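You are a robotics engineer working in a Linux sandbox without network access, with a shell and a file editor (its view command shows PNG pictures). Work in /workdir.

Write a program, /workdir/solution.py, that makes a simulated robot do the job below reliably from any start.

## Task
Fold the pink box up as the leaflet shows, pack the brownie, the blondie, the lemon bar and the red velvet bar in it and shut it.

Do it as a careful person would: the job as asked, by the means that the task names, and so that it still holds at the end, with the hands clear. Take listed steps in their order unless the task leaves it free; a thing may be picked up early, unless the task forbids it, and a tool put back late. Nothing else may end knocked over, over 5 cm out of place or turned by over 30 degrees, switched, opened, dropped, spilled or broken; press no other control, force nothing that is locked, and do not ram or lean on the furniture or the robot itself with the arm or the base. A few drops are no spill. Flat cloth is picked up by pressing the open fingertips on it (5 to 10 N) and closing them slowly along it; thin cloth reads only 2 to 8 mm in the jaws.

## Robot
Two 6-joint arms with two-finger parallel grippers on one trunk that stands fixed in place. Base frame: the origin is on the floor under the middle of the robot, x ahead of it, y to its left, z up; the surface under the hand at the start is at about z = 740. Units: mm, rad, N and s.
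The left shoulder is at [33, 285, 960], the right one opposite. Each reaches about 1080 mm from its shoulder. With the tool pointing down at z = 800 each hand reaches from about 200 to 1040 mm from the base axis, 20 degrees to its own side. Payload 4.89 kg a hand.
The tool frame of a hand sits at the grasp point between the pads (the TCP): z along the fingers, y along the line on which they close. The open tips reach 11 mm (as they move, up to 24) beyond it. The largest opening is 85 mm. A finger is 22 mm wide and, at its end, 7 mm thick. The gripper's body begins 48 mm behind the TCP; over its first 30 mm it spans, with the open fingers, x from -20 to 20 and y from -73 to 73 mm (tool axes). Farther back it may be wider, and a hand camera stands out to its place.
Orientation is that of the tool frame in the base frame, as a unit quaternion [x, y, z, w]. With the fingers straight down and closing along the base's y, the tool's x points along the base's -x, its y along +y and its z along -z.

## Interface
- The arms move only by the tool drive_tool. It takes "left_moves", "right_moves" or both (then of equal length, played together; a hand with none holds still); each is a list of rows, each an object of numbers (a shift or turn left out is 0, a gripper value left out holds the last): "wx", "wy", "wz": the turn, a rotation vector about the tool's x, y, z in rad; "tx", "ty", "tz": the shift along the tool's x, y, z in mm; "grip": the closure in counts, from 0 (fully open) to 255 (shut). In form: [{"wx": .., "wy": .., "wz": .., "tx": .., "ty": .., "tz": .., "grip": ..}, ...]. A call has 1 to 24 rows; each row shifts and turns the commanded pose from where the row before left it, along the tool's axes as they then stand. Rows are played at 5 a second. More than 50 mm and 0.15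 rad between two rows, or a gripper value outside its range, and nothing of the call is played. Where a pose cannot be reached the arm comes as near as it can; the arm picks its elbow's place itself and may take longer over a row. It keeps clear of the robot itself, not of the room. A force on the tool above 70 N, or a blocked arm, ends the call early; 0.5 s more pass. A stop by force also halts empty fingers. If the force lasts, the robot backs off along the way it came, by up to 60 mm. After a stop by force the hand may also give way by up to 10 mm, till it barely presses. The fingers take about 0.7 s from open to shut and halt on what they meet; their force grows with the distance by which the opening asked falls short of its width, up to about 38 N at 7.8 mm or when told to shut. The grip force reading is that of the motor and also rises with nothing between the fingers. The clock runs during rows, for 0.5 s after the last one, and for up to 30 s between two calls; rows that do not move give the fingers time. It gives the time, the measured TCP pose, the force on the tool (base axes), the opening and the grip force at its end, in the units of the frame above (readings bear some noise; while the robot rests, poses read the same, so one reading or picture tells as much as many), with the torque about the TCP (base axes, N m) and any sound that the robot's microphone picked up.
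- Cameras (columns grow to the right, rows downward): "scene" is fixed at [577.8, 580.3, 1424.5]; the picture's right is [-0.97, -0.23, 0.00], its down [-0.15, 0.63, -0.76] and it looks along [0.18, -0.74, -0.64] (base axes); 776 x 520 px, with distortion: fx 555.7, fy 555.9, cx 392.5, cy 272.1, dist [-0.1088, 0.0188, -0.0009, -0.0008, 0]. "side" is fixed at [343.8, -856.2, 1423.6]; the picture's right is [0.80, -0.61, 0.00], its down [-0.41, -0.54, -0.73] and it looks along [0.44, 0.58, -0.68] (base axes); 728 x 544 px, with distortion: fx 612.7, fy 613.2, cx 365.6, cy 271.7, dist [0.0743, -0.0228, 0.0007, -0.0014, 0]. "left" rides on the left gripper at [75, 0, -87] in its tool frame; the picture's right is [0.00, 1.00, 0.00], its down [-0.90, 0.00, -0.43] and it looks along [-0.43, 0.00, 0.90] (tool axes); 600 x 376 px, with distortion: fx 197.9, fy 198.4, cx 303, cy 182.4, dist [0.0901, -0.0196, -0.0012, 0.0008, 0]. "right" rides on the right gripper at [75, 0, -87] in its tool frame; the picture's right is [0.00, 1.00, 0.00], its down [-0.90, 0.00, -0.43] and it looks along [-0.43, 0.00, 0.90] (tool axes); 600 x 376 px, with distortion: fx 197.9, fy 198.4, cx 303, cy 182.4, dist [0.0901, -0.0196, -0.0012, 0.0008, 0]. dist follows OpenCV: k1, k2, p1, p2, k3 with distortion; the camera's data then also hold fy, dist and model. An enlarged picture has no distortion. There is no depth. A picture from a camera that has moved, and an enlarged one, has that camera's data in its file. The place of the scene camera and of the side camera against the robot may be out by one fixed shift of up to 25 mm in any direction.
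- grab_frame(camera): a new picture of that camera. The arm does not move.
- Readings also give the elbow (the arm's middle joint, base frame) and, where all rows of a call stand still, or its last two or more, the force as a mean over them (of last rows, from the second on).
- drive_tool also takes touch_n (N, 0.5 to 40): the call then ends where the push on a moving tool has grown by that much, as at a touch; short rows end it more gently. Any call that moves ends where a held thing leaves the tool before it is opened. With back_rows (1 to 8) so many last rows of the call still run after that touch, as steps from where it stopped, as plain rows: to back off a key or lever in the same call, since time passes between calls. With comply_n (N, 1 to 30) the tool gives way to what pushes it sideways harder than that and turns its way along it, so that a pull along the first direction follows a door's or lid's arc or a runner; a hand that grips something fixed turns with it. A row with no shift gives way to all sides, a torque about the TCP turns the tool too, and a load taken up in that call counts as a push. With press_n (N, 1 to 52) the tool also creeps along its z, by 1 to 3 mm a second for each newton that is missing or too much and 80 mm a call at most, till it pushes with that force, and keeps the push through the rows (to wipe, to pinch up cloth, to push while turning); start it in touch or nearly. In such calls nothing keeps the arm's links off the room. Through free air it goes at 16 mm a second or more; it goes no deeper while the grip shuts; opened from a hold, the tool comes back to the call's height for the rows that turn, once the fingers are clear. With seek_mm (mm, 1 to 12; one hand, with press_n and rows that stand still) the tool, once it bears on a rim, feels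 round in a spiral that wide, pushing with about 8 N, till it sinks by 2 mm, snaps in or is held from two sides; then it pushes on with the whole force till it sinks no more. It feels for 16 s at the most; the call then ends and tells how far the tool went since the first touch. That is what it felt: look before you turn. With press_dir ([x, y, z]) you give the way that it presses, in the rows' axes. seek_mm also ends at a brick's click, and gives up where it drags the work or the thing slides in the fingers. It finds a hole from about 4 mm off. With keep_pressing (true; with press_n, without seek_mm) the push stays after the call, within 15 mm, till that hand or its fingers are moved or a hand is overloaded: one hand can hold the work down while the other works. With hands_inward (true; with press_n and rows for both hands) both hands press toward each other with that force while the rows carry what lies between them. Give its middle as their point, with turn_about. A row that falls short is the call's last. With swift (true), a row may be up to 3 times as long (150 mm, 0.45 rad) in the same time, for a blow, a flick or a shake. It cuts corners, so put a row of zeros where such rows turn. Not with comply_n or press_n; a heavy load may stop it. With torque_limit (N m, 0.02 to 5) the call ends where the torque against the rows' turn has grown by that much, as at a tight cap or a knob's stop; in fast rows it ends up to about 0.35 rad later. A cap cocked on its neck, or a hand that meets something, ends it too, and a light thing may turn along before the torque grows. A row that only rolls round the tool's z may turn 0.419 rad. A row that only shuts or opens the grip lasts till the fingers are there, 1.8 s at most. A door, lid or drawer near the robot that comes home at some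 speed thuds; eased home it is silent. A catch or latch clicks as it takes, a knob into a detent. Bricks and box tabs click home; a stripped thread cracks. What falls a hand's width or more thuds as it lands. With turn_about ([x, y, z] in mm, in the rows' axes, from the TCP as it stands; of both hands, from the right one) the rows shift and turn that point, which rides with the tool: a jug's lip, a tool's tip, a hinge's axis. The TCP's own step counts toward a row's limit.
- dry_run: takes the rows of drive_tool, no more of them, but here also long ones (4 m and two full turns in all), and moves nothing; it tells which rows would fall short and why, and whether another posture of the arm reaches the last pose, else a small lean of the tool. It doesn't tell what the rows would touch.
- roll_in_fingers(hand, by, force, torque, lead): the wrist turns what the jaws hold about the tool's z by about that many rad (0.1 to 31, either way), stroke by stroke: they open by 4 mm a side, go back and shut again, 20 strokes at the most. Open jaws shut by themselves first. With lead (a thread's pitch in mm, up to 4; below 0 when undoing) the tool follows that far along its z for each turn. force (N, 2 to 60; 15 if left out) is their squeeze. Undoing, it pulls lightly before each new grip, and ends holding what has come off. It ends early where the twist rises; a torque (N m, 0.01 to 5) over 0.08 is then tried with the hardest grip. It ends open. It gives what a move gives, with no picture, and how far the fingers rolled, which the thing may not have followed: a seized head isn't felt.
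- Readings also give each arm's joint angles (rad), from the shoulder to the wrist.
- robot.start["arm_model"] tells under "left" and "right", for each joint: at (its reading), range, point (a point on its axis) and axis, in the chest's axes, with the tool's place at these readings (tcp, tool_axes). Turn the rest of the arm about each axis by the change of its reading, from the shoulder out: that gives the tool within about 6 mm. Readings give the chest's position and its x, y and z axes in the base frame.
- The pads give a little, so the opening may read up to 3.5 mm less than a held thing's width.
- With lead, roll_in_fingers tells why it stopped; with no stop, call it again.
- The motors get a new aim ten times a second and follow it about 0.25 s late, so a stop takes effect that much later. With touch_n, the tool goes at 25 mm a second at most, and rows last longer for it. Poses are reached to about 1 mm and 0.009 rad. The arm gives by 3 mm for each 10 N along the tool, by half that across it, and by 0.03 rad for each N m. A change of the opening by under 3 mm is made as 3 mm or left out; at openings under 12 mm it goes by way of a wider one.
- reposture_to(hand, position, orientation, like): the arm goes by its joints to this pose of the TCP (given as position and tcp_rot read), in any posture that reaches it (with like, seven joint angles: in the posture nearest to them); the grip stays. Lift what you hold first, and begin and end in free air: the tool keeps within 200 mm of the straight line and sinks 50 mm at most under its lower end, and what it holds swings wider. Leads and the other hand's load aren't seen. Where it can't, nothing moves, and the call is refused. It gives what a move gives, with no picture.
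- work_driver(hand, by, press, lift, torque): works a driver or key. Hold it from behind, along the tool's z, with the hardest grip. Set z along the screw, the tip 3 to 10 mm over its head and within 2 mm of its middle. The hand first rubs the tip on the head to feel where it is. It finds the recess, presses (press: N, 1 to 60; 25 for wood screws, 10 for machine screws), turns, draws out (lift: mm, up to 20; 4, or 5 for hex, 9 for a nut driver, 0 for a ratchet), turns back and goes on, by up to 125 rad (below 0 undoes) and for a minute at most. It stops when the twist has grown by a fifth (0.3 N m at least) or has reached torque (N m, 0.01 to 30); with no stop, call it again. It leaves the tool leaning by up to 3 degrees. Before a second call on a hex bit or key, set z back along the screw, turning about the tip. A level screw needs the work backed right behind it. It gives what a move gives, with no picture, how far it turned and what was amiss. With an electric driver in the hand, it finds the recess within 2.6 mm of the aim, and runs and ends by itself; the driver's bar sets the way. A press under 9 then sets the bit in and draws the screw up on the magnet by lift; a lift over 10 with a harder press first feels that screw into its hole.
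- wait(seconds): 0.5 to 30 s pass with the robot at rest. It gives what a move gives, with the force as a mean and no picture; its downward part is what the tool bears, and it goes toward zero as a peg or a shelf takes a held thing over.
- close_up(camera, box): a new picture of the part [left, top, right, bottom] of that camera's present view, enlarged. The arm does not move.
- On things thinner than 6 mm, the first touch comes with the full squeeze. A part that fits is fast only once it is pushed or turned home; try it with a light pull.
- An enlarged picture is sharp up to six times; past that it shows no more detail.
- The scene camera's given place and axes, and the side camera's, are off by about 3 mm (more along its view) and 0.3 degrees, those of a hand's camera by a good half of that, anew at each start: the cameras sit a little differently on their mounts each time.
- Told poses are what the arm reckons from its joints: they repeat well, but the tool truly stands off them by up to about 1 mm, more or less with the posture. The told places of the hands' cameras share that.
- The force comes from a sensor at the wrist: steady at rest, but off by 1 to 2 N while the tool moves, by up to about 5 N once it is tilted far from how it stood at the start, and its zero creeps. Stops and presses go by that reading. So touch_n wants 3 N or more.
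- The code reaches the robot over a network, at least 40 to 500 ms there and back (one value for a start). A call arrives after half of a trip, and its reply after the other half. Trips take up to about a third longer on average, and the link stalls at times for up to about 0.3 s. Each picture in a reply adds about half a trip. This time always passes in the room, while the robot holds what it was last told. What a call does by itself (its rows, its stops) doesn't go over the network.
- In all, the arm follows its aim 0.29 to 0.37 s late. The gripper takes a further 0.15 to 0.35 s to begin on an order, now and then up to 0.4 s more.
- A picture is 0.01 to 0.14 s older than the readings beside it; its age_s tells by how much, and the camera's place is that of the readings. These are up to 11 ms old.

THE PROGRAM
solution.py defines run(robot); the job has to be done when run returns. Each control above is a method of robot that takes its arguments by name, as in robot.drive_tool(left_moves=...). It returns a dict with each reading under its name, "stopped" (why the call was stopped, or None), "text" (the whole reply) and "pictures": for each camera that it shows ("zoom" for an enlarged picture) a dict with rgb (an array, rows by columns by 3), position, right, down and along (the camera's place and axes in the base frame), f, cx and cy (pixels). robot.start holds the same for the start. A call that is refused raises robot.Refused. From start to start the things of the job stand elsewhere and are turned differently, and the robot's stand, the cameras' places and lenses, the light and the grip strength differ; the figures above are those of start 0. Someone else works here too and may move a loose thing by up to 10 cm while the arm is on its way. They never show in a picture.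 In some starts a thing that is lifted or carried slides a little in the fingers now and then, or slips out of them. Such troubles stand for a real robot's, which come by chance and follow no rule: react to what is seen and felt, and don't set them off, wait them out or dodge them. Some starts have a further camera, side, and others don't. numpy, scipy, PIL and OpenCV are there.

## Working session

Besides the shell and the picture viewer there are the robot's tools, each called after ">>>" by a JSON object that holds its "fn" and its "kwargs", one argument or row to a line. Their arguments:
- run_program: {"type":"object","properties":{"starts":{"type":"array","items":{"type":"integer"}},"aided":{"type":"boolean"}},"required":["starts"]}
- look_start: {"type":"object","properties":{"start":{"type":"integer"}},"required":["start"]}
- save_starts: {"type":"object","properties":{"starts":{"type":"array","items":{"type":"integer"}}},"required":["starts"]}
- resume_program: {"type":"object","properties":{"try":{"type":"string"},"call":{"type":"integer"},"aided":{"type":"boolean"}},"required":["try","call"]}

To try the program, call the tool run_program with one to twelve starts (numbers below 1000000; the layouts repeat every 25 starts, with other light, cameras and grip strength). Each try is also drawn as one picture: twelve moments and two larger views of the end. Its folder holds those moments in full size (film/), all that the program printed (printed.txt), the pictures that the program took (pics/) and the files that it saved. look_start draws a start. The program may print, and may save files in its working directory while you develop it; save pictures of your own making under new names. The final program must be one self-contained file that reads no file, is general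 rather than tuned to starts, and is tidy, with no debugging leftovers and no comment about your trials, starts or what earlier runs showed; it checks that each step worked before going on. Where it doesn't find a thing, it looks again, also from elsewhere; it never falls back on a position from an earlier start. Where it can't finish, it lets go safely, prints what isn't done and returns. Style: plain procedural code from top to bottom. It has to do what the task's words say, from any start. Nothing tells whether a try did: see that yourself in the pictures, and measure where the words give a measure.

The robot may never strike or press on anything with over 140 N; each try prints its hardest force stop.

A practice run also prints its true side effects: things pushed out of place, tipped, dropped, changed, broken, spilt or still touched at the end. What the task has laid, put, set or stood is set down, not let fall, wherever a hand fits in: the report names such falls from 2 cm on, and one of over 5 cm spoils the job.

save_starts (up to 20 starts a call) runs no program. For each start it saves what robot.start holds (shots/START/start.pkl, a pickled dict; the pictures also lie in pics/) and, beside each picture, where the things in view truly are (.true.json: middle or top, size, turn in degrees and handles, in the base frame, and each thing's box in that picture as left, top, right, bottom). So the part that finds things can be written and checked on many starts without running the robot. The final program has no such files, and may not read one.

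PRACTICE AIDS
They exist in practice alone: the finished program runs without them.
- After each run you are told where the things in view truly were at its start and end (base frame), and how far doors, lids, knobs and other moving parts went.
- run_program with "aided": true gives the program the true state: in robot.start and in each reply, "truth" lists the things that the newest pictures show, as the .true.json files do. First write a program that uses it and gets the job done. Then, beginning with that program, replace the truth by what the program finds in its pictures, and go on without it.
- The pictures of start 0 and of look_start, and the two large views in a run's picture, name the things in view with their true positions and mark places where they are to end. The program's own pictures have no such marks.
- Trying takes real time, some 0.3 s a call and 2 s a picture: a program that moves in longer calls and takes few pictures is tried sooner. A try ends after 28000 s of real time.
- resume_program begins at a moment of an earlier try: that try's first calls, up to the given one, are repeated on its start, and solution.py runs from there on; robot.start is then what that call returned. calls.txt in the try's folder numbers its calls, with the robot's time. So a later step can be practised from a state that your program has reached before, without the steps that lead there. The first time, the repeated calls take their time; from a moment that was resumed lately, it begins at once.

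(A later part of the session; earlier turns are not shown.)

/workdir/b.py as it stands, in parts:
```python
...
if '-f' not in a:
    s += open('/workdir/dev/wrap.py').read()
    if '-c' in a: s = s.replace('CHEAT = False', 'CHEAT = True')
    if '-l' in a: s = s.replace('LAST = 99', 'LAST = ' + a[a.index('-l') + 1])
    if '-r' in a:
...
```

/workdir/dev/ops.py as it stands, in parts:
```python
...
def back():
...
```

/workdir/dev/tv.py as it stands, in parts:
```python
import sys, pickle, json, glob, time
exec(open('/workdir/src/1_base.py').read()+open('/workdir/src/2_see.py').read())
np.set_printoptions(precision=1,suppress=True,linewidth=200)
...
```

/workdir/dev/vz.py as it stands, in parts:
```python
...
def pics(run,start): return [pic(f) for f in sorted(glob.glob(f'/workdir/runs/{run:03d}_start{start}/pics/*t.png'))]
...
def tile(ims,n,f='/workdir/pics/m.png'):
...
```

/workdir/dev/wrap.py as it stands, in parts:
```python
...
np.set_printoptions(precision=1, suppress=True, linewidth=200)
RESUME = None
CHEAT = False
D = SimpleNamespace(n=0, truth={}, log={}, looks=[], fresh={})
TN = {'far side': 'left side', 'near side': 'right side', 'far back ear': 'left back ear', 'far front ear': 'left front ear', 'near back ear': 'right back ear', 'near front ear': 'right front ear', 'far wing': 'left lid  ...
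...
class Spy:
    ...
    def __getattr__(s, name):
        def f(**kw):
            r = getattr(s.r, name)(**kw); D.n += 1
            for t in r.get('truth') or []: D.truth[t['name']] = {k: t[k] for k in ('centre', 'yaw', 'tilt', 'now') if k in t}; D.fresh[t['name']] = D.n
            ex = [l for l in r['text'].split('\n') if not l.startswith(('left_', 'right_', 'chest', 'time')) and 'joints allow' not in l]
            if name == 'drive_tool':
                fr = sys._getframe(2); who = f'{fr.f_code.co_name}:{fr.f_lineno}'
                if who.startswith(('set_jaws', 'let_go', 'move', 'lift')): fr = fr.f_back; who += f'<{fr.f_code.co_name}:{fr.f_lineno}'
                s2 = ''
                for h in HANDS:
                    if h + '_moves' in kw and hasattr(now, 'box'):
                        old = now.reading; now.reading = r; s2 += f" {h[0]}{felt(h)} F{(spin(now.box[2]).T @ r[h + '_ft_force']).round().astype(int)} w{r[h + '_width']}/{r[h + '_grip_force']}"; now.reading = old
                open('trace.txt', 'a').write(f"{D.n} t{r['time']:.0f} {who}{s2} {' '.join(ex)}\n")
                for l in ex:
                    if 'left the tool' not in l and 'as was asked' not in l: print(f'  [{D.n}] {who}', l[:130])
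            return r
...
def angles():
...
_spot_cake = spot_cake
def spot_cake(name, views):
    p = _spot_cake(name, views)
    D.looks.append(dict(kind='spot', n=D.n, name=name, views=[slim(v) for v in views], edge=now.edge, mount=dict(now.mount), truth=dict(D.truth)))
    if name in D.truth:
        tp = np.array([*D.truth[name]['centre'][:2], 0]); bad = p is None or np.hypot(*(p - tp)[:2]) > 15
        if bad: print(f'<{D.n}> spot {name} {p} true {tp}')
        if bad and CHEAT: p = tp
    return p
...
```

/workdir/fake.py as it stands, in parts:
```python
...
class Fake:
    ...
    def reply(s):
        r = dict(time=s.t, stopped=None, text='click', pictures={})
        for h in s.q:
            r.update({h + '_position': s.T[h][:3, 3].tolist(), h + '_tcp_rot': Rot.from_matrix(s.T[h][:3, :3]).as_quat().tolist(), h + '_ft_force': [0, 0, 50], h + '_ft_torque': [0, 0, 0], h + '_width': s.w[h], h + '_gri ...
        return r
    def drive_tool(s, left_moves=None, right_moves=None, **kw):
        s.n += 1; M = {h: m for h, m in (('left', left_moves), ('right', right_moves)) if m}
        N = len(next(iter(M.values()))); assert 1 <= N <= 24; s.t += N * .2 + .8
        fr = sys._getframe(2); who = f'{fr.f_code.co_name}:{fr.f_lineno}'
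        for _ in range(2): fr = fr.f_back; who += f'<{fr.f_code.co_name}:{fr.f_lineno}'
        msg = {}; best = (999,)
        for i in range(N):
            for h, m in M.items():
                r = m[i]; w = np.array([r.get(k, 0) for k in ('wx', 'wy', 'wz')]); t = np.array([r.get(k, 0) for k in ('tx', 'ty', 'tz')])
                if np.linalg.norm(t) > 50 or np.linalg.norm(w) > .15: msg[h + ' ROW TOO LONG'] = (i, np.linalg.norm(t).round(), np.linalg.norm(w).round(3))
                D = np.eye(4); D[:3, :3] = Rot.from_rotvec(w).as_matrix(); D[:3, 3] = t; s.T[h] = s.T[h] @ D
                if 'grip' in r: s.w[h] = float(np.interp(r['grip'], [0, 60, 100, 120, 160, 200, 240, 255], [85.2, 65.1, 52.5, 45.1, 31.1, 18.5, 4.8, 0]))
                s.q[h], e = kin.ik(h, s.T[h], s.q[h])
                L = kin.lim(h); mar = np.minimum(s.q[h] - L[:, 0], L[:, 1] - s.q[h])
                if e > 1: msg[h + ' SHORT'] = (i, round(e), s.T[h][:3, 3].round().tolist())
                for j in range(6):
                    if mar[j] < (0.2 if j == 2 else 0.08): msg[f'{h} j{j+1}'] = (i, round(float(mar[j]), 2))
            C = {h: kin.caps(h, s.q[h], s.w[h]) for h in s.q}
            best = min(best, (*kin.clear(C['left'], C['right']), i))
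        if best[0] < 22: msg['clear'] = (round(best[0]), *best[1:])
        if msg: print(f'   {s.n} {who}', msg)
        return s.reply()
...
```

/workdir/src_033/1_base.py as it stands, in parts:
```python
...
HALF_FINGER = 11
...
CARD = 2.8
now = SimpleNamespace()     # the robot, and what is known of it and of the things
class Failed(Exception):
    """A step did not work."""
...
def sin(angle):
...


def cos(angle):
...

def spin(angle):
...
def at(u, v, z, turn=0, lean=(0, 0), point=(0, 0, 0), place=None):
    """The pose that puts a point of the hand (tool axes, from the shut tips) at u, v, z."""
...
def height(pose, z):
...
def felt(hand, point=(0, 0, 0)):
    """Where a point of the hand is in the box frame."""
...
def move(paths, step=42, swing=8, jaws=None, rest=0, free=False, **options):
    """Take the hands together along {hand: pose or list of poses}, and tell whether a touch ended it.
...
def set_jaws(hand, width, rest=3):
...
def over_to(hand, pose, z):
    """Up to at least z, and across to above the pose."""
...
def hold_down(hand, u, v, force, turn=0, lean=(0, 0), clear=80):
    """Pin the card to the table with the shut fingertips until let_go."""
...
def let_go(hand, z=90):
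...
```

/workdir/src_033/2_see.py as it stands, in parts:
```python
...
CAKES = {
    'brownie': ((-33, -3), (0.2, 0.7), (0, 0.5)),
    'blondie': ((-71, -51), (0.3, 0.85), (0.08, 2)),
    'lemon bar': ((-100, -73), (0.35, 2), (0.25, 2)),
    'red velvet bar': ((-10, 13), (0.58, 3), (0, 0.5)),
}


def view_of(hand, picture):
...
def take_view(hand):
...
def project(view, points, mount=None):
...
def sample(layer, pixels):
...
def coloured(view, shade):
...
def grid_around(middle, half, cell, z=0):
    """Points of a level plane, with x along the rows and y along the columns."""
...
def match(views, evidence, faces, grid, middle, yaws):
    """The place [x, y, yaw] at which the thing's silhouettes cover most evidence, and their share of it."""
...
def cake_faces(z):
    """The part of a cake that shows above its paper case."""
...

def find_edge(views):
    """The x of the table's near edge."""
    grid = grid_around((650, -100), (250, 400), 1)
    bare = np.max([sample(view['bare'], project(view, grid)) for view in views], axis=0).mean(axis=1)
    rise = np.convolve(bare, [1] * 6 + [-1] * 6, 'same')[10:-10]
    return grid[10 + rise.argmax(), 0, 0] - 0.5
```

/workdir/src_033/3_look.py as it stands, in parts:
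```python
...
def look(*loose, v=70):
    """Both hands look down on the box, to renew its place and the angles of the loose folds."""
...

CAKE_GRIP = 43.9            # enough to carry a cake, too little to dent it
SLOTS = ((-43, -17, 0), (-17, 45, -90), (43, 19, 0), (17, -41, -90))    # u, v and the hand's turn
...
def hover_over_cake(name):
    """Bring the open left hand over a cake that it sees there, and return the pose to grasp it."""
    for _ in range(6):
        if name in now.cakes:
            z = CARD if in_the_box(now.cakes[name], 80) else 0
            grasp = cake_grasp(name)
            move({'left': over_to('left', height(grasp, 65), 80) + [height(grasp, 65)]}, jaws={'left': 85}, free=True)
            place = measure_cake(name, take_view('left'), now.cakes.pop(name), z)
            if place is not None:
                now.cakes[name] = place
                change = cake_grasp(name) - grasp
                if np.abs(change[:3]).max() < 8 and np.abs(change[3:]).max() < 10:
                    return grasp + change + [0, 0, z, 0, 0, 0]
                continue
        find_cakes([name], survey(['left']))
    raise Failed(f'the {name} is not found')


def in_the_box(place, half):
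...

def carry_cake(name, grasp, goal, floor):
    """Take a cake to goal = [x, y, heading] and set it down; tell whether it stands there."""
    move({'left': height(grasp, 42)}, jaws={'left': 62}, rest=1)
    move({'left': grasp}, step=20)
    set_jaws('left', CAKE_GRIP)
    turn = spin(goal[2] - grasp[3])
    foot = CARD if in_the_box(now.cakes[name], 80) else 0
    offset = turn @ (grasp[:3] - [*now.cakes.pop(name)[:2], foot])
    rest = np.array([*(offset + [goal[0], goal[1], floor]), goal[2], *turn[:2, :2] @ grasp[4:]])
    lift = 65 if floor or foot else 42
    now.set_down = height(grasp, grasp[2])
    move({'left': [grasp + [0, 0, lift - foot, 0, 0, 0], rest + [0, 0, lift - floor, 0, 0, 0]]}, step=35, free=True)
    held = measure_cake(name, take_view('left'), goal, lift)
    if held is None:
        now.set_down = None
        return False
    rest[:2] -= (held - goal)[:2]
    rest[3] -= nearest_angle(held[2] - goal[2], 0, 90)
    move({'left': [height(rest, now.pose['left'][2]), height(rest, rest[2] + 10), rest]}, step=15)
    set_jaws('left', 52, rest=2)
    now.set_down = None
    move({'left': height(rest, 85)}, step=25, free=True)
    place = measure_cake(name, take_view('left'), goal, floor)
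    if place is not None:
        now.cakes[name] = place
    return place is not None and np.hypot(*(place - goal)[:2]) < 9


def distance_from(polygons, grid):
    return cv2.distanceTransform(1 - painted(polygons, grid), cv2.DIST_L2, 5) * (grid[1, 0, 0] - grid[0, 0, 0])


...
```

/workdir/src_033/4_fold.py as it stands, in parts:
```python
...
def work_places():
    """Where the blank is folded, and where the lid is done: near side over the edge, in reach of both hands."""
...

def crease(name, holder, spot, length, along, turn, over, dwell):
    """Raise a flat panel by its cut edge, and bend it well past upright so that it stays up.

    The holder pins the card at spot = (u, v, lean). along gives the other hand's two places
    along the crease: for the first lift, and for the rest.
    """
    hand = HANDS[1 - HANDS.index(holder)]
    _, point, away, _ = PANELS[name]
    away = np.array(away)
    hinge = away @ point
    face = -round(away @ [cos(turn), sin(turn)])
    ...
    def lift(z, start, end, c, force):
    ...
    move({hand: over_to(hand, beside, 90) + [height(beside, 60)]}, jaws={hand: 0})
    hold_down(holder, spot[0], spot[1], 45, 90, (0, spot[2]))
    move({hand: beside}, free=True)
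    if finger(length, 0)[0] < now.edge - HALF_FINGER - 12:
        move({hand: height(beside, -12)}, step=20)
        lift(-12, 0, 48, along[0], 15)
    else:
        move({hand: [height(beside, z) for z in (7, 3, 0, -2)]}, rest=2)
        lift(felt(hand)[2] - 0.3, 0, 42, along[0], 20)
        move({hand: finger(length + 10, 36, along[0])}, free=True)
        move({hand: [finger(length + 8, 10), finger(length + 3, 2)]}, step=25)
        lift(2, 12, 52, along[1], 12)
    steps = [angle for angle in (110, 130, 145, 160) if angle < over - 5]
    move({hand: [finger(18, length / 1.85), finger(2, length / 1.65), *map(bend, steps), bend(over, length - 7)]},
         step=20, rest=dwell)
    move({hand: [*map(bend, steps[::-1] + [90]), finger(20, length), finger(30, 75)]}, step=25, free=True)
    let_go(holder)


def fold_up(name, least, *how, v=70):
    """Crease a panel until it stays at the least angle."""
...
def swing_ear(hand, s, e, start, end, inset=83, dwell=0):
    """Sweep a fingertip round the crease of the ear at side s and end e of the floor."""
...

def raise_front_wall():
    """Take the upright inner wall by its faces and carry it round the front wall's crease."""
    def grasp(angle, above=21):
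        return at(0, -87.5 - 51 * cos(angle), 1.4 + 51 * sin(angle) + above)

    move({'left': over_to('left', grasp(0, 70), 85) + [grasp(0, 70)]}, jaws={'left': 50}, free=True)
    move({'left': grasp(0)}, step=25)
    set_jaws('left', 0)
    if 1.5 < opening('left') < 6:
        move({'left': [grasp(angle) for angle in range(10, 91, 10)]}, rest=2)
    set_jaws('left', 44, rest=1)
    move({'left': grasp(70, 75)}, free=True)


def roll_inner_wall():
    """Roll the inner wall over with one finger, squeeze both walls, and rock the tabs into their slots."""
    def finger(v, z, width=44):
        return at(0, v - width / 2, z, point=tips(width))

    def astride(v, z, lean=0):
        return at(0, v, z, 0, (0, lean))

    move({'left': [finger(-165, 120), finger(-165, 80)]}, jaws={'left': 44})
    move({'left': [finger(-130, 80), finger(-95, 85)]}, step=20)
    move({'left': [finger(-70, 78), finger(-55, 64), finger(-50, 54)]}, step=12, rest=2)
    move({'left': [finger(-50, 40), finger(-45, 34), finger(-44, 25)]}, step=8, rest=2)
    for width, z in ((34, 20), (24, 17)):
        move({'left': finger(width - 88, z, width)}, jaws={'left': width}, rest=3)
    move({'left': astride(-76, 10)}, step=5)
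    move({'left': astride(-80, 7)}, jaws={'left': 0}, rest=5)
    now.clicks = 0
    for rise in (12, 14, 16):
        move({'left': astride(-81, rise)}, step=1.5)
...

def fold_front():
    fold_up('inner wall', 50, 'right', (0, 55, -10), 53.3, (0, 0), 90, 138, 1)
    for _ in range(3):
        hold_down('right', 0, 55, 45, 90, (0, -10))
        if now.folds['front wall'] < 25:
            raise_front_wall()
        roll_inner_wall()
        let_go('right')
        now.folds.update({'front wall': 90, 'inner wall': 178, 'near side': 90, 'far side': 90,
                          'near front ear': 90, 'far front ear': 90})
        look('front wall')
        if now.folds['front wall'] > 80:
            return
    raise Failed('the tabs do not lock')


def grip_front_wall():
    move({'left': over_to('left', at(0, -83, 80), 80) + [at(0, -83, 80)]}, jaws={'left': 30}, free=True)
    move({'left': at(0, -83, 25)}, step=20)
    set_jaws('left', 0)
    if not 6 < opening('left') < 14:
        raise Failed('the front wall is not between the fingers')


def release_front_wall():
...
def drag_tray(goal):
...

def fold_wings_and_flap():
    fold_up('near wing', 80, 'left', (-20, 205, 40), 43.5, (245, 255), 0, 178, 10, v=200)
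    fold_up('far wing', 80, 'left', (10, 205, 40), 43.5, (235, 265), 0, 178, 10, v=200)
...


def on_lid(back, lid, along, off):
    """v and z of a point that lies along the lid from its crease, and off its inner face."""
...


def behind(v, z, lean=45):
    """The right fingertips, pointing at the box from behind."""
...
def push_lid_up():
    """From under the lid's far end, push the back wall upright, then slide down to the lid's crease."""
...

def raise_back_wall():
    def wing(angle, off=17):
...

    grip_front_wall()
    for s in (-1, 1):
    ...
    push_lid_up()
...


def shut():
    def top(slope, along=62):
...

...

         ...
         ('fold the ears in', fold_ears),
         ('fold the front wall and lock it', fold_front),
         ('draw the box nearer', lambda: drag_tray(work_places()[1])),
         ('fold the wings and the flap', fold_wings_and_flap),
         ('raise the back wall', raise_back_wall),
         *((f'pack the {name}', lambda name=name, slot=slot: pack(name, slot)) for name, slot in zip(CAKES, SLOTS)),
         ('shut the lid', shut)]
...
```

>>> {"fn": "run_program", "kwargs": {
  "starts": [3,4,10],
  "aided": true
}}

```text
start 3: the program ran to its end; ended at 153 s after 99 calls; force stops 0; side effects: none; picture: runs/034_start3/film.png
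truly, at the start (base frame, mm): pink box middle [758.0, -264.0, 741.0], turned 146.0 degrees; brownie middle [831.0, 154.0, 753.0], turned 76.0 degrees; pink box inside top [757.0, -265.0, 743.0], turned 146.0 degrees; blondie middle [832.0, 33.0, 753.0], turned -9.0 degrees; lemon bar middle [664.0, 27.0, 753.0], turned -37.0 degrees; red velvet bar middle [897.0, 231.0, 753.0], turned 75.0 degrees; teal stop peg middle [750.0, 395.0, 761.0], turned 180.0 degrees; peg block middle [750.0, 395.0, 747.0], turned -90.0 degrees; letter t tile middle [715.0, 465.0, 752.0], turned -102.0 degrees; letter a tile middle [785.0, 465.0, 752.0], turned -70.0 degrees; pink box back wall middle [696.0, -357.0, 741.0], turned to -0.0 degrees (shut 90.0, open 0.0); letter y tile middle [855.0, 465.0, 752.0], turned -74.0 degrees; pink box lid middle [637.0, -447.0, 741.0], turned to 0.0 degrees (shut 90.0, open 0.0); pink box left back ear middle [785.0, -416.0, 741.0], turned to 0.0 degrees (shut 90.0, open 0.0); pink box left lid wing middle [716.0, -503.0, 741.0], turned to 0.0 degrees (shut 90.0, open 0.0); pink box right back ear middle [607.0, -298.0, 741.0], turned to 0.0 degrees (shut 90.0, open 0.0)
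truly, at the end (base frame, mm): pink box middle [758.0, -264.0, 741.0], turned 146.0 degrees; brownie middle [831.0, 154.0, 753.0], turned 73.0 degrees; pink box inside top [757.0, -265.0, 743.0], turned 146.0 degrees; blondie middle [832.0, 34.0, 753.0], turned -9.0 degrees; lemon bar middle [664.0, 28.0, 753.0], turned -38.0 degrees; red velvet bar middle [898.0, 232.0, 753.0], turned 73.0 degrees; teal stop peg middle [750.0, 395.0, 761.0], turned 180.0 degrees; peg block middle [750.0, 395.0, 747.0], turned -90.0 degrees; letter y tile middle [855.0, 465.0, 752.0], turned -74.0 degrees; pink box left side middle [847.0, -323.0, 741.0], turned to -0.0 degrees (shut 90.0, open 0.0); pink box left front ear middle [909.0, -229.0, 741.0], turned to -0.0 degrees (shut 90.0, open 0.0); pink box front wall middle [820.0, -170.0, 741.0], turned to -0.0 degrees (shut 90.0, open 0.0); letter a tile middle [785.0, 465.0, 752.0], turned -70.0 degrees; pink box wall top middle [836.0, -146.0, 741.0], turned to -0.0 degrees (shut 90.0, open 0.0); pink box inner wall middle [852.0, -122.0, 741.0], turned to -0.0 degrees (shut 90.0, open 0.0); pink box left back ear middle [785.0, -416.0, 741.0], turned to 0.0 degrees (shut 90.0, open 0.0)
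truly, parts that move: pink box back wall turns from 90 (shut) to 0 (open) degrees: -0 at the start, -0 to -0 on the way, -0 at the end; pink box lid turns from 90 (shut) to 0 (open) degrees: 0 at the start, 0 to 0 on the way, 0 at the end; pink box left back ear turns from 90 (shut) to 0 (open) degrees: 0 at the start, 0 to 0 on the way, 0 at the end; pink box left lid wing turns from 90 (shut) to 0 (open) degrees: 0 at the start, 0 to 0 on the way, 0 at the end; pink box right back ear turns from 90 (shut) to 0 (open) degrees: 0 at the start, 0 to 0 on the way, 0 at the end; pink box right side turns from 90 (shut) to 0 (open) degrees: 0 at the start, 0 to 0 on the way, 0 at the end; pink box front wall turns from 90 (shut) to 0 (open) degrees: -0 at the start, -0 to -0 on the way, -0 at the end; pink box left side turns from 90 (shut) to 0 (open) degrees: -0 at the start, -0 to -0 on the way, -0 at the end
== 0 call 0 t0
<6> spot brownie [822.5 138.    0. ] true [831. 154.   0.]
<6> spot red velvet bar [884.5 212.    0. ] true [897. 231.   0.]
== 1 call 6 t4
brownie 127 0.0 [((43.2, 1.0), 42.8, 0.5, -1.0), ((43.2, 1.1), 43.2, 0.5, -1.0), ((42.8, 0.6), 42.8, 0.9, -1.0)]
<30> blondie z0 true [832.0, 33.0, 753.0]  e[0.2 3.5 1. ]
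blondie 129 0.0 [((42.4, 1.6), 42.4, 1.0, -2.0), ((42.4, 0.8), 42.4, 0.6, -1.0), ((42.8, 1.3), 42.8, 0.8, -1.0)]
<54> lemon bar z0 true [664.0, 27.0, 753.0]  e[1.2 3.5 0. ]
lemon bar 131 0.0 [((42.0, 0.0), 42.4, 0.4, 0.0), ((41.6, 1.2), 41.6, 1.4, -1.0), ((42.0, 1.2), 42.0, 0.2, -1.0)]
<77> red velvet bar z0 true [897.0, 231.0, 753.0]  e[ 0.5  3.5 -1. ]
red velvet bar 125 0.0 [((43.9, 1.1), 43.9, 1.1, -1.0), ((42.4, 1.4), 42.4, 1.2, -1.0), ((43.6, 0.9), 43.6, 1.0, -1.0)]
The box is folded, packed and shut.
end 99 152.6

start 4: the program ran to its end; ended at 176 s after 95 calls; force stops 0; side effects: none; picture: runs/034_start4/film.png
truly, at the start (base frame, mm): pink box middle [773.0, -297.0, 741.0], turned 159.0 degrees; brownie middle [798.0, 129.0, 753.0], turned 41.0 degrees; pink box inside top [773.0, -299.0, 743.0], turned 159.0 degrees; blondie middle [687.0, -16.0, 753.0], turned -7.0 degrees; lemon bar middle [781.0, -33.0, 753.0], turned 97.0 degrees; red velvet bar middle [870.0, 11.0, 753.0], turned -48.0 degrees; pink box right back ear middle [634.0, -364.0, 741.0], turned to 0.0 degrees (shut 90.0, open 0.0); pink box right side middle [673.0, -259.0, 741.0], turned to -0.0 degrees (shut 90.0, open 0.0); pink box right lid wing middle [604.0, -471.0, 741.0], turned to 0.0 degrees (shut 90.0, open 0.0); pink box back wall middle [733.0, -402.0, 741.0], turned to -0.0 degrees (shut 90.0, open 0.0); pink box right front ear middle [714.0, -154.0, 741.0], turned to -0.0 degrees (shut 90.0, open 0.0); teal stop peg middle [750.0, 295.0, 761.0], turned 180.0 degrees; pink box lid middle [695.0, -502.0, 741.0], turned to 0.0 degrees (shut 90.0, open 0.0); peg block middle [750.0, 295.0, 747.0], turned -90.0 degrees; letter t tile middle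 [715.0, 365.0, 752.0], turned -102.0 degrees; pink box front wall middle [813.0, -193.0, 741.0], turned to -0.0 degrees (shut 90.0, open 0.0)
truly, at the end (base frame, mm): pink box middle [773.0, -297.0, 741.0], turned 159.0 degrees; brownie middle [798.0, 129.0, 753.0], turned 40.0 degrees; pink box inside top [773.0, -299.0, 743.0], turned 159.0 degrees; blondie middle [687.0, -16.0, 753.0], turned -7.0 degrees; lemon bar middle [782.0, -33.0, 753.0], turned 97.0 degrees; red velvet bar middle [871.0, 12.0, 753.0], turned -48.0 degrees; pink box inner wall middle [834.0, -139.0, 741.0], turned to -0.0 degrees (shut 90.0, open 0.0); pink box wall top middle [824.0, -166.0, 741.0], turned to -0.0 degrees (shut 90.0, open 0.0); pink box front wall middle [813.0, -193.0, 741.0], turned to -0.0 degrees (shut 90.0, open 0.0); pink box right front ear middle [714.0, -154.0, 741.0], turned to -0.0 degrees (shut 90.0, open 0.0); pink box left front ear middle [913.0, -231.0, 741.0], turned to -0.0 degrees (shut 90.0, open 0.0); pink box left side middle [873.0, -336.0, 741.0], turned to 0.0 degrees (shut 90.0, open 0.0); box leaflet middle [1089.0, -304.0, 873.0], turned -80.0 degrees; pink box right side middle [673.0, -259.0, 741.0], turned to -0.0 degrees (shut 90.0, open 0.0); pink box back wall middle [733.0, -402.0, 741.0], turned to -0.0 degrees (shut 90.0, open 0.0); pink box left back ear middle [833.0, -440.0, 741.0], turned to 0.0 degrees (shut 90.0, open 0.0)
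truly, parts that move: pink box right back ear turns from 90 (shut) to 0 (open) degrees: 0 at the start, 0 to 0 on the way, 0 at the end; pink box right side turns from 90 (shut) to 0 (open) degrees: -0 at the start, -0 to -0 on the way, -0 at the end; pink box right lid wing turns from 90 (shut) to 0 (open) degrees: 0 at the start, 0 to 0 on the way, 0 at the end; pink box back wall turns from 90 (shut) to 0 (open) degrees: -0 at the start, -0 to -0 on the way, -0 at the end; pink box right front ear turns from 90 (shut) to 0 (open) degrees: -0 at the start, -0 to -0 on the way, -0 at the end; pink box lid turns from 90 (shut) to 0 (open) degrees: 0 at the start, 0 to 0 on the way, 0 at the end; pink box front wall turns from 90 (shut) to 0 (open) degrees: -0 at the start, -0 to -0 on the way, -0 at the end; pink box wall top turns from 90 (shut) to 0 (open) degrees: -0 at the start, -0 to -0 on the way, -0 at the end
== 0 call 0 t0
<6> e[-2.2  0.1  0.1]  | 
== 1 call 6 t6
brownie 129 0.0 [((41.9, 1.4), 42.5, 0.6, 0.0), ((42.5, 0.5), 42.5, 1.0, -2.0), ((40.3, 1.3), 40.3, 1.3, -1.0)]
<31> blondie z0 true [687.0, -16.0, 753.0]  e[0.5 3.2 0. ]
blondie 131 0.0 [((41.9, 2.1), 41.9, 1.0, -1.0), ((41.9, 1.5), 41.9, 1.6, 0.0), ((40.3, 2.5), 40.0, 2.3, -1.0)]
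lemon bar 125 0.0 [((42.5, 0.9), 42.5, 1.7, -1.0), ((44.0, 1.1), 43.7, 1.4, 0.0), ((41.5, 1.5), 41.5, 1.7, -1.0)]
red velvet bar 127 2.0 [((42.8, 1.2), 42.8, 0.7, -1.0), ((43.1, 0.7), 43.1, 0.9, -1.0), ((41.5, 1.6), 41.5, 2.0, -1.0)]
The box is folded, packed and shut.
end 95 175.6

start 10: the program ran to its end; ended at 176 s after 95 calls; force stops 0; side effects: none; picture: runs/034_start10/film.png
truly, at the start (base frame, mm): pink box middle [884.0, -235.0, 741.0], turned 164.0 degrees; brownie middle [820.0, -2.0, 753.0], turned 165.0 degrees; pink box inside top [884.0, -236.0, 743.0], turned 164.0 degrees; blondie middle [863.0, 138.0, 753.0], turned 142.0 degrees; lemon bar middle [761.0, 258.0, 753.0], turned 106.0 degrees; red velvet bar middle [681.0, 114.0, 753.0], turned 174.0 degrees; pink box right lid wing middle [728.0, -421.0, 741.0], turned to 0.0 degrees (shut 90.0, open 0.0); teal stop peg middle [750.0, 345.0, 761.0], turned 180.0 degrees; pink box right back ear middle [750.0, -312.0, 741.0], turned to 0.0 degrees (shut 90.0, open 0.0); peg block middle [750.0, 345.0, 747.0], turned -90.0 degrees; letter t tile middle [715.0, 415.0, 752.0], turned -102.0 degrees; pink box lid middle [822.0, -445.0, 741.0], turned to 0.0 degrees (shut 90.0, open 0.0); pink box back wall middle [852.0, -342.0, 741.0], turned to -0.0 degrees (shut 90.0, open 0.0); letter a tile middle [785.0, 415.0, 752.0], turned -70.0 degrees; pink box right side middle [781.0, -204.0, 741.0], turned to -0.0 degrees (shut 90.0, open 0.0); pink box lid flap middle [793.0, -543.0, 741.0], turned to 0.0 degrees (shut 90.0, open 0.0)
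truly, at the end (base frame, mm): pink box middle [884.0, -235.0, 741.0], turned 164.0 degrees; brownie middle [821.0, 0.0, 753.0], turned 163.0 degrees; pink box inside top [884.0, -236.0, 743.0], turned 164.0 degrees; blondie middle [864.0, 139.0, 753.0], turned 142.0 degrees; lemon bar middle [763.0, 260.0, 753.0], turned 106.0 degrees; red velvet bar middle [681.0, 116.0, 753.0], turned 172.0 degrees; teal stop peg middle [750.0, 345.0, 761.0], turned 180.0 degrees; peg block middle [750.0, 345.0, 747.0], turned -90.0 degrees; pink box right side middle [781.0, -204.0, 741.0], turned to -0.0 degrees (shut 90.0, open 0.0); pink box back wall middle [852.0, -342.0, 741.0], turned to -0.0 degrees (shut 90.0, open 0.0); pink box right back ear middle [750.0, -312.0, 741.0], turned to 0.0 degrees (shut 90.0, open 0.0); pink box right front ear middle [814.0, -96.0, 741.0], turned to -0.0 degrees (shut 90.0, open 0.0); pink box left side middle [987.0, -265.0, 741.0], turned to 0.0 degrees (shut 90.0, open 0.0); pink box front wall middle [916.0, -127.0, 741.0], turned to -0.0 degrees (shut 90.0, open 0.0); pink box left back ear middle [955.0, -372.0, 741.0], turned to 0.0 degrees (shut 90.0, open 0.0); pink box wall top middle [924.0, -99.0, 741.0], turned to -0.0 degrees (shut 90.0, open 0.0)
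truly, parts that move: pink box right lid wing turns from 90 (shut) to 0 (open) degrees: 0 at the start, 0 to 0 on the way, 0 at the end; pink box right back ear turns from 90 (shut) to 0 (open) degrees: 0 at the start, 0 to 0 on the way, 0 at the end; pink box lid turns from 90 (shut) to 0 (open) degrees: 0 at the start, 0 to 0 on the way, 0 at the end; pink box back wall turns from 90 (shut) to 0 (open) degrees: -0 at the start, -0 to -0 on the way, -0 at the end; pink box right side turns from 90 (shut) to 0 (open) degrees: -0 at the start, -0 to -0 on the way, -0 at the end; pink box lid flap turns from 90 (shut) to 0 (open) degrees: 0 at the start, 0 to 0 on the way, 0 at the end; pink box right front ear turns from 90 (shut) to 0 (open) degrees: -0 at the start, -0 to -0 on the way, -0 at the end; pink box front wall turns from 90 (shut) to 0 (open) degrees: -0 at the start, -0 to -0 on the way, -0 at the end
== 0 call 0 t0
== 1 call 6 t6
brownie 125 0.0 [((43.7, 0.8), 44.0, 0.6, -1.0), ((42.8, 0.9), 42.8, 0.9, -1.0), ((42.8, 0.9), 42.8, 1.2, -1.0)]
blondie 127 0.0 [((43.1, 1.0), 43.1, 0.9, -1.0), ((42.3, 1.1), 42.3, 1.0, -1.0), ((43.1, 1.2), 42.8, 1.2, -1.0)]
lemon bar 129 0.0 [((42.8, 0.9), 42.3, 1.2, -1.0), ((41.2, 2.1), 41.2, 1.8, -6.0), ((42.8, 1.3), 42.8, 1.3, -1.0)]
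red velvet bar 131 0.0 [((40.9, 2.6), 40.3, 2.4, -1.0), ((42.0, 1.2), 41.7, 1.7, -2.0), ((40.9, 2.2), 40.9, 2.4, -1.0)]
The box is folded, packed and shut.
end 95 175.9
```

```bash
cd /workdir; cat > dev/t14.py <<'E'
exec(open('/workdir/dev/vz.py').read())
ims=[]
for p in pics(33,5)[2:6]:
    v=view_of(p['hand'],p); im=p['rgb'].copy()
    for c,col in zip(CAKES,((0,255,0),(0,255,255),(0,0,255),(255,0,255))): im[coloured(v,CAKES[c])]=col
    ims.append(im)
tile(ims,2)
E
python3 dev/t14.py
```

```text
(no output)
```

View /workdir/pics/m.png

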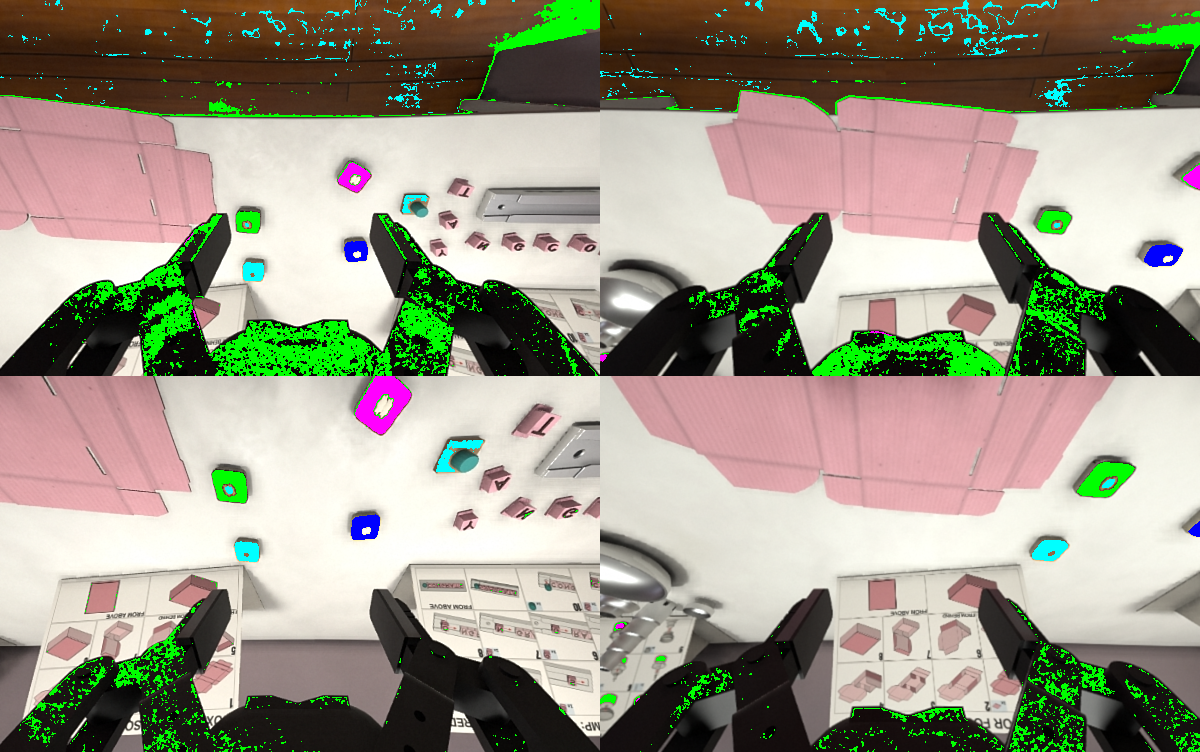

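```bash
cd /workdir; python3 - <<'E'
p='/workdir/src/2_see.py'; s=open(p).read()
s=s.replace("""    'red velvet bar': ((-10, 13), (0.58, 3), (0, 0.5)),
}
""","""    'red velvet bar': ((-10, 13), (0.58, 3), (0, 0.5)),
}
FINGER_ROW = 215            # the hand's own open fingers come into its picture from this row on
""")
a=s.index("def spot_cake"); b=s.index("def find_edge")
s=s[:a]+'''def cake_evidence(name, view, grid):
    """1 where the view shows the cake's colour, -1 where it does not, and 0 where it cannot tell."""
    layer = 2.0 * coloured(view, CAKES[name]) - 1
    layer[FINGER_ROW:] = 0
    return sample(cv2.GaussianBlur(layer, (0, 0), 1), project(view, grid))


def spot_cake(name, views):
    """Roughly where a cake is on the table, or None."""
    grid = grid_around((now.edge + 260, 0), (260, 480), 2, z=22)
    layers = [np.maximum(cake_evidence(name, view, grid), 0) for view in views]
    score = np.max([cv2.blur(layer, (21, 21)) - 0.7 * cv2.blur(layer, (45, 45)) for layer in layers], axis=0)
    peak = np.unravel_index(cv2.blur(score, (7, 7)).argmax(), score.shape)
    return np.array([*grid[peak][:2], 0]) if score[peak] > 0.35 else None


def measure_cake(name, view, near, z=0):
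    """The place of a cake whose foot is at height z within some 3 cm of near, or None."""
    place, share = near, 0
    for half, cell, yaws in ((75, 1.5, np.arange(-45, 45, 6)), (50, 0.5, np.arange(-6, 6.1, 1))):
        grid = grid_around(place, (half, half), cell, z + 22)
        place, share = match([view], [cake_evidence(name, view, grid)], cake_faces(z), grid, place, place[2] + yaws)
    return place if share > 0.25 else None


'''+s[b:]
open(p,'w').write(s)

p='/workdir/src/3_look.py'; s=open(p).read()
s=s.replace("CAKE_GRIP = 43.9 ","CAKE_GRIP = 42.7 ")
s=s.replace("height(grasp, 65), 80) + [height(grasp, 65)]","height(grasp, 75), 85) + [height(grasp, 75)]")
a=s.index("def carry_cake"); b=s.index("def distance_from")
s=s[:a]+'''def holding_cake():
    """The light grip on a cake reads little more than noise, so a low reading is taken again."""
    for _ in range(4):
        if now.reading['left_grip_force'] > 0.45:
            return True
        now.reading = now.robot.wait(seconds=0.5)
    return False


def carry_cake(name, grasp, goal, floor):
    """Take a cake to goal = [x, y, heading] and set it down; tell whether it stands there."""
    move({'left': height(grasp, 42)}, jaws={'left': 62}, rest=1)
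    move({'left': grasp}, step=20)
    set_jaws('left', CAKE_GRIP)
    start = now.cakes.pop(name)
    foot = CARD if in_the_box(start, 80) else 0
    turn = spin(goal[2] - grasp[3])
    offset = turn @ (grasp[:3] - [*start[:2], foot])
    rest = np.array([*(offset + [*goal[:2], floor]), goal[2], *turn[:2, :2] @ grasp[4:]])
    way = np.linspace(grasp, rest, 3 + int(np.hypot(*(rest - grasp)[:2]) / 30))
    way[:, 2] = [offset[2] + (70 if (floor or foot) and in_the_box(pose, 150) else 42) for pose in way]
    for path, now.set_down in ((way[:1], grasp), (way[1:], rest)):
        move({'left': path}, step=35, free=True)
        if not holding_cake():
            now.set_down = None
            return False
    move({'left': [height(rest, rest[2] + 10), rest]}, step=15)
    set_jaws('left', 52, rest=2)
    now.set_down = None
    move({'left': height(rest, 85)}, step=25, free=True)
    place = measure_cake(name, take_view('left'), goal, floor)
    if place is not None:
        now.cakes[name] = place
    return place is not None and np.hypot(*(place - goal)[:2]) < 8


'''+s[b:]
open(p,'w').write(s)

p='/workdir/src/4_fold.py'; s=open(p).read()
s=s.replace('''def crease(name, holder, spot, length, along, turn, over, dwell):
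    """Raise a flat panel by its cut edge, and bend it well past upright so that it stays up.
''','''def crease(name, holder, spot, length, along, turn, over, dwell, push=20):
    """Raise a flat panel by its cut edge, and bend it on to the angle over, as it springs back.
''')
s=s.replace("lift(felt(hand)[2] - 0.3, 0, 42, along[0], 20)","lift(felt(hand)[2] - 0.3, 0, 42, along[0], push)")
s=s.replace("finger(length + 10, 36, along[0])","finger(length + 10, 0.7 * length, along[0])")
s=s.replace("lift(2, 12, 52, along[1], 12)","lift(2, 12, 52, along[1], 0.6 * push)")
s=s.replace("finger(20, length), finger(30, 75)]","finger(20, length), finger(30, length + 30)]")
a=s.index("def raise_front_wall"); b=s.index("def roll_inner_wall")
s=s[:a]+'''def raise_front_wall():
    """A light push on the far edge bends the wall's own crease, and neither of the two beyond it."""
    fold_up('front wall', 30, 'right', (0, 55, -10), 107.8, (0, 0), 90, 90, 1, 12)


'''+s[b:]
s=s.replace("""    move({'left': [finger(-165, 120), finger(-165, 80)]}, jaws={'left': 44})
    move({'left': [finger(-130, 80), finger(-95, 85)]}, step=20)
""","""    move({'left': [finger(-205, 120), finger(-205, 45)]}, jaws={'left': 44}, free=True)
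    move({'left': [finger(-160, 55), finger(-125, 73), finger(-95, 85)]}, step=20)
""")
a=s.index("def fold_front"); b=s.index("def grip_front_wall")
s=s[:a]+'''def lock_front_wall():
    hold_down('right', 0, 55, 45, 90, (0, -10))
    roll_inner_wall()
    let_go('right')
    if not now.clicks:
        raise Failed('the tabs do not lock')
    now.folds.update({'front wall': 90, 'inner wall': 178, 'near side': 90, 'far side': 90,
                      'near front ear': 90, 'far front ear': 90})
    look('front wall')
    if now.folds['front wall'] < 80:
        raise Failed('the front wall does not stay up')


'''+s[b:]
a=s.index("def fold_wings_and_flap"); b=s.index("def on_lid")
wings=s[a:b]; s=s[:a]+s[b:]
a=s.index("def raise_back_wall"); b=s.index("def shut")
s=s[:a]+'''def lift_lid():
    """Raise the lid from under its near wing, which juts out over the table's edge."""
    def under(angle, z=0, u=108):
        return at(u, 86.5 + 174 * cos(angle), z + 174 * sin(angle), 0, (-45, 0), (-HALF_FINGER, 0, 0))

    move({'right': over_to('right', under(0, 60, 135), 100) + [under(0, -12, 135)]}, jaws={'right': 0})
    move({'right': [under(0, -12), *map(under, range(5, 46, 10))]}, step=20, rest=2)
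    move({'right': [under(20), under(20, 0, 150), at(150, 380, 200, 0, (-20, 0))]})


def raise_back_wall():
    grip_front_wall()
    for s in (-1, 1):
        swing_ear('right', s, 1, 50, 168, inset=78.6, dwell=10)
    move({'right': at(60, 150, 110)})
    release_front_wall()
    hold_down('left', -5, -25, 25, -90, (0, 26))
    lift_lid()
    push_lid_up()
    move({'right': [behind(200, 70), behind(330, 100), behind(330, 230)]}, free=True)
    let_go('left', 110)
    now.folds.update({'back wall': 44, 'near back ear': 92, 'far back ear': 92})
    move({'right': at(-40, 200, 240)})
    look('back wall', 'lid')
    if now.folds['back wall'] < 25:
        raise Failed('the back wall does not rise')


def lay_lid_back():
    """The wings and the flap can be creased only against the table."""
    def finger(angle):
        return at(0, 86.5 + 150 * cos(angle), 2 + 150 * sin(angle), 90, (0, 0))

    hold_down('left', -5, -25, 25, -90, (0, 26))
    move({'right': over_to('right', finger(65), 200) + [finger(65)]}, jaws={'right': 0})
    move({'right': [finger(angle) for angle in range(60, -1, -10)]}, step=20, rest=10)
    move({'right': [finger(10), finger(30), height(finger(30), 200)]}, step=30, free=True)
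    let_go('left', 110)
    now.folds.update({'back wall': 10})
    look('back wall', 'lid', v=200)


'''+wings+s[b:]
s=s.replace("""         ('fold the front wall and lock it', fold_front),
         ('draw the box nearer', lambda: drag_tray(work_places()[1])),
         ('fold the wings and the flap', fold_wings_and_flap),
         ('raise the back wall', raise_back_wall),
""","""         ('raise the front wall', raise_front_wall),
         ('roll the inner wall over and lock it', lock_front_wall),
         ('draw the box nearer', lambda: drag_tray(work_places()[1])),
         ('raise the back wall', raise_back_wall),
         ('lay the lid back', lay_lid_back),
         ('fold the wings and the flap', fold_wings_and_flap),
""")
open(p,'w').write(s)

p='/workdir/dev/wrap.py'; s=open(p).read()
s=s.replace("RESUME = None\n","RESUME = None\nPROBE = ()\n")
s=s.replace("""                for l in ex:
""","""                if PROBE and any(k in who for k in PROBE):
                    self_ = Spy.__getattr__(s, 'grab_frame'); self_(camera='scene' if 'side' not in s.start['pictures'] else 'side'); open('trace.txt', 'a').write('      ' + angles() + ' tilt' + str(D.truth['pink box'].get('tilt')) + '\\n')
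                for l in ex:
""")
open(p,'w').write(s)
p='/workdir/b.py'; s=open(p).read()
s=s.replace("    if '-l' in a","    if '-p' in a: s = s.replace('PROBE = ()', 'PROBE = ' + repr(a[a.index('-p') + 1].split(',')))\n    if '-l' in a")
open(p,'w').write(s)
p='/workdir/fake.py'; s=open(p).read()
s=s.replace("    def drive_tool(s,","    def wait(s, seconds): return s.reply()\n    def drive_tool(s,").replace("h + '_grip_force': 0}","h + '_grip_force': 1}")
open(p,'w').write(s)
E
python3 fake.py 2 5 8 | cut -c1-200
```

```text
== start 2
   aside red velvet bar [ 693. -129.   46.] -> [721.  92. 151.] heading 90.0 lean 0.0
   138 lift_lid:922<raise_back_wall:934<run:1046 {'right j3': (7, 0.2)}
   140 lift_lid:924<raise_back_wall:934<run:1046 {'right j3': (3, 0.17)}
   177 crease:774<fold_up:783<fold_wings_and_flap:961 {'clear': (22, 'cam', 'cam', 3)}
   178 crease:776<fold_up:783<fold_wings_and_flap:961 {'clear': (22, 'cam', 'cam', 2)}
   aside brownie [898.  61. -51.] -> [897. 160. 135.] heading 129.0 lean 4.0
The box is folded, packed and shut.
   time 583 calls 265 [[679, -200, 180], [679, -92, 180]]
== start 5
   aside brownie [885.  22. 174.] -> [885. 156. 182.] heading 180.0 lean 6.0
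   176 crease:774<fold_up:783<fold_wings_and_flap:961 {'clear': (22, 'cam', 'cam', 3)}
   177 crease:776<fold_up:783<fold_wings_and_flap:961 {'clear': (22, 'cam', 'cam', 2)}
   aside blondie [1021.   19.   85.] -> [897. 136. 179.] heading 175.0 lean 39.0
   aside lemon bar [961. 244.  96.] -> [905. 164. 180.] heading 186.0 lean 6.0
The box is folded, packed and shut.
   time 620 calls 279 [[745.0, -142.0, 180.0], [779.0, -26.0, 180.0]]
== start 8
   165 crease:774<fold_up:783<fold_wings_and_flap:961 {'clear': (22, 'cam', 'cam', 3)}
   166 crease:776<fold_up:783<fold_wings_and_flap:961 {'clear': (22, 'cam', 'cam', 2)}
   aside brownie [1023.   76.   34.] -> [923. 228. 311.] heading 304.0 lean 48.0
   aside blondie [917. 130.  48.] -> [895. 224. 143.] heading 138.0 lean 2.0
   aside red velvet bar [1007.  -16.  124.] -> [875.  76. 306.] heading 304.0 lean 49.0
The box is folded, packed and shut.
   time 650 calls 286 [[729.0, -166.0, 180.0], [729, -92, 180]]
```

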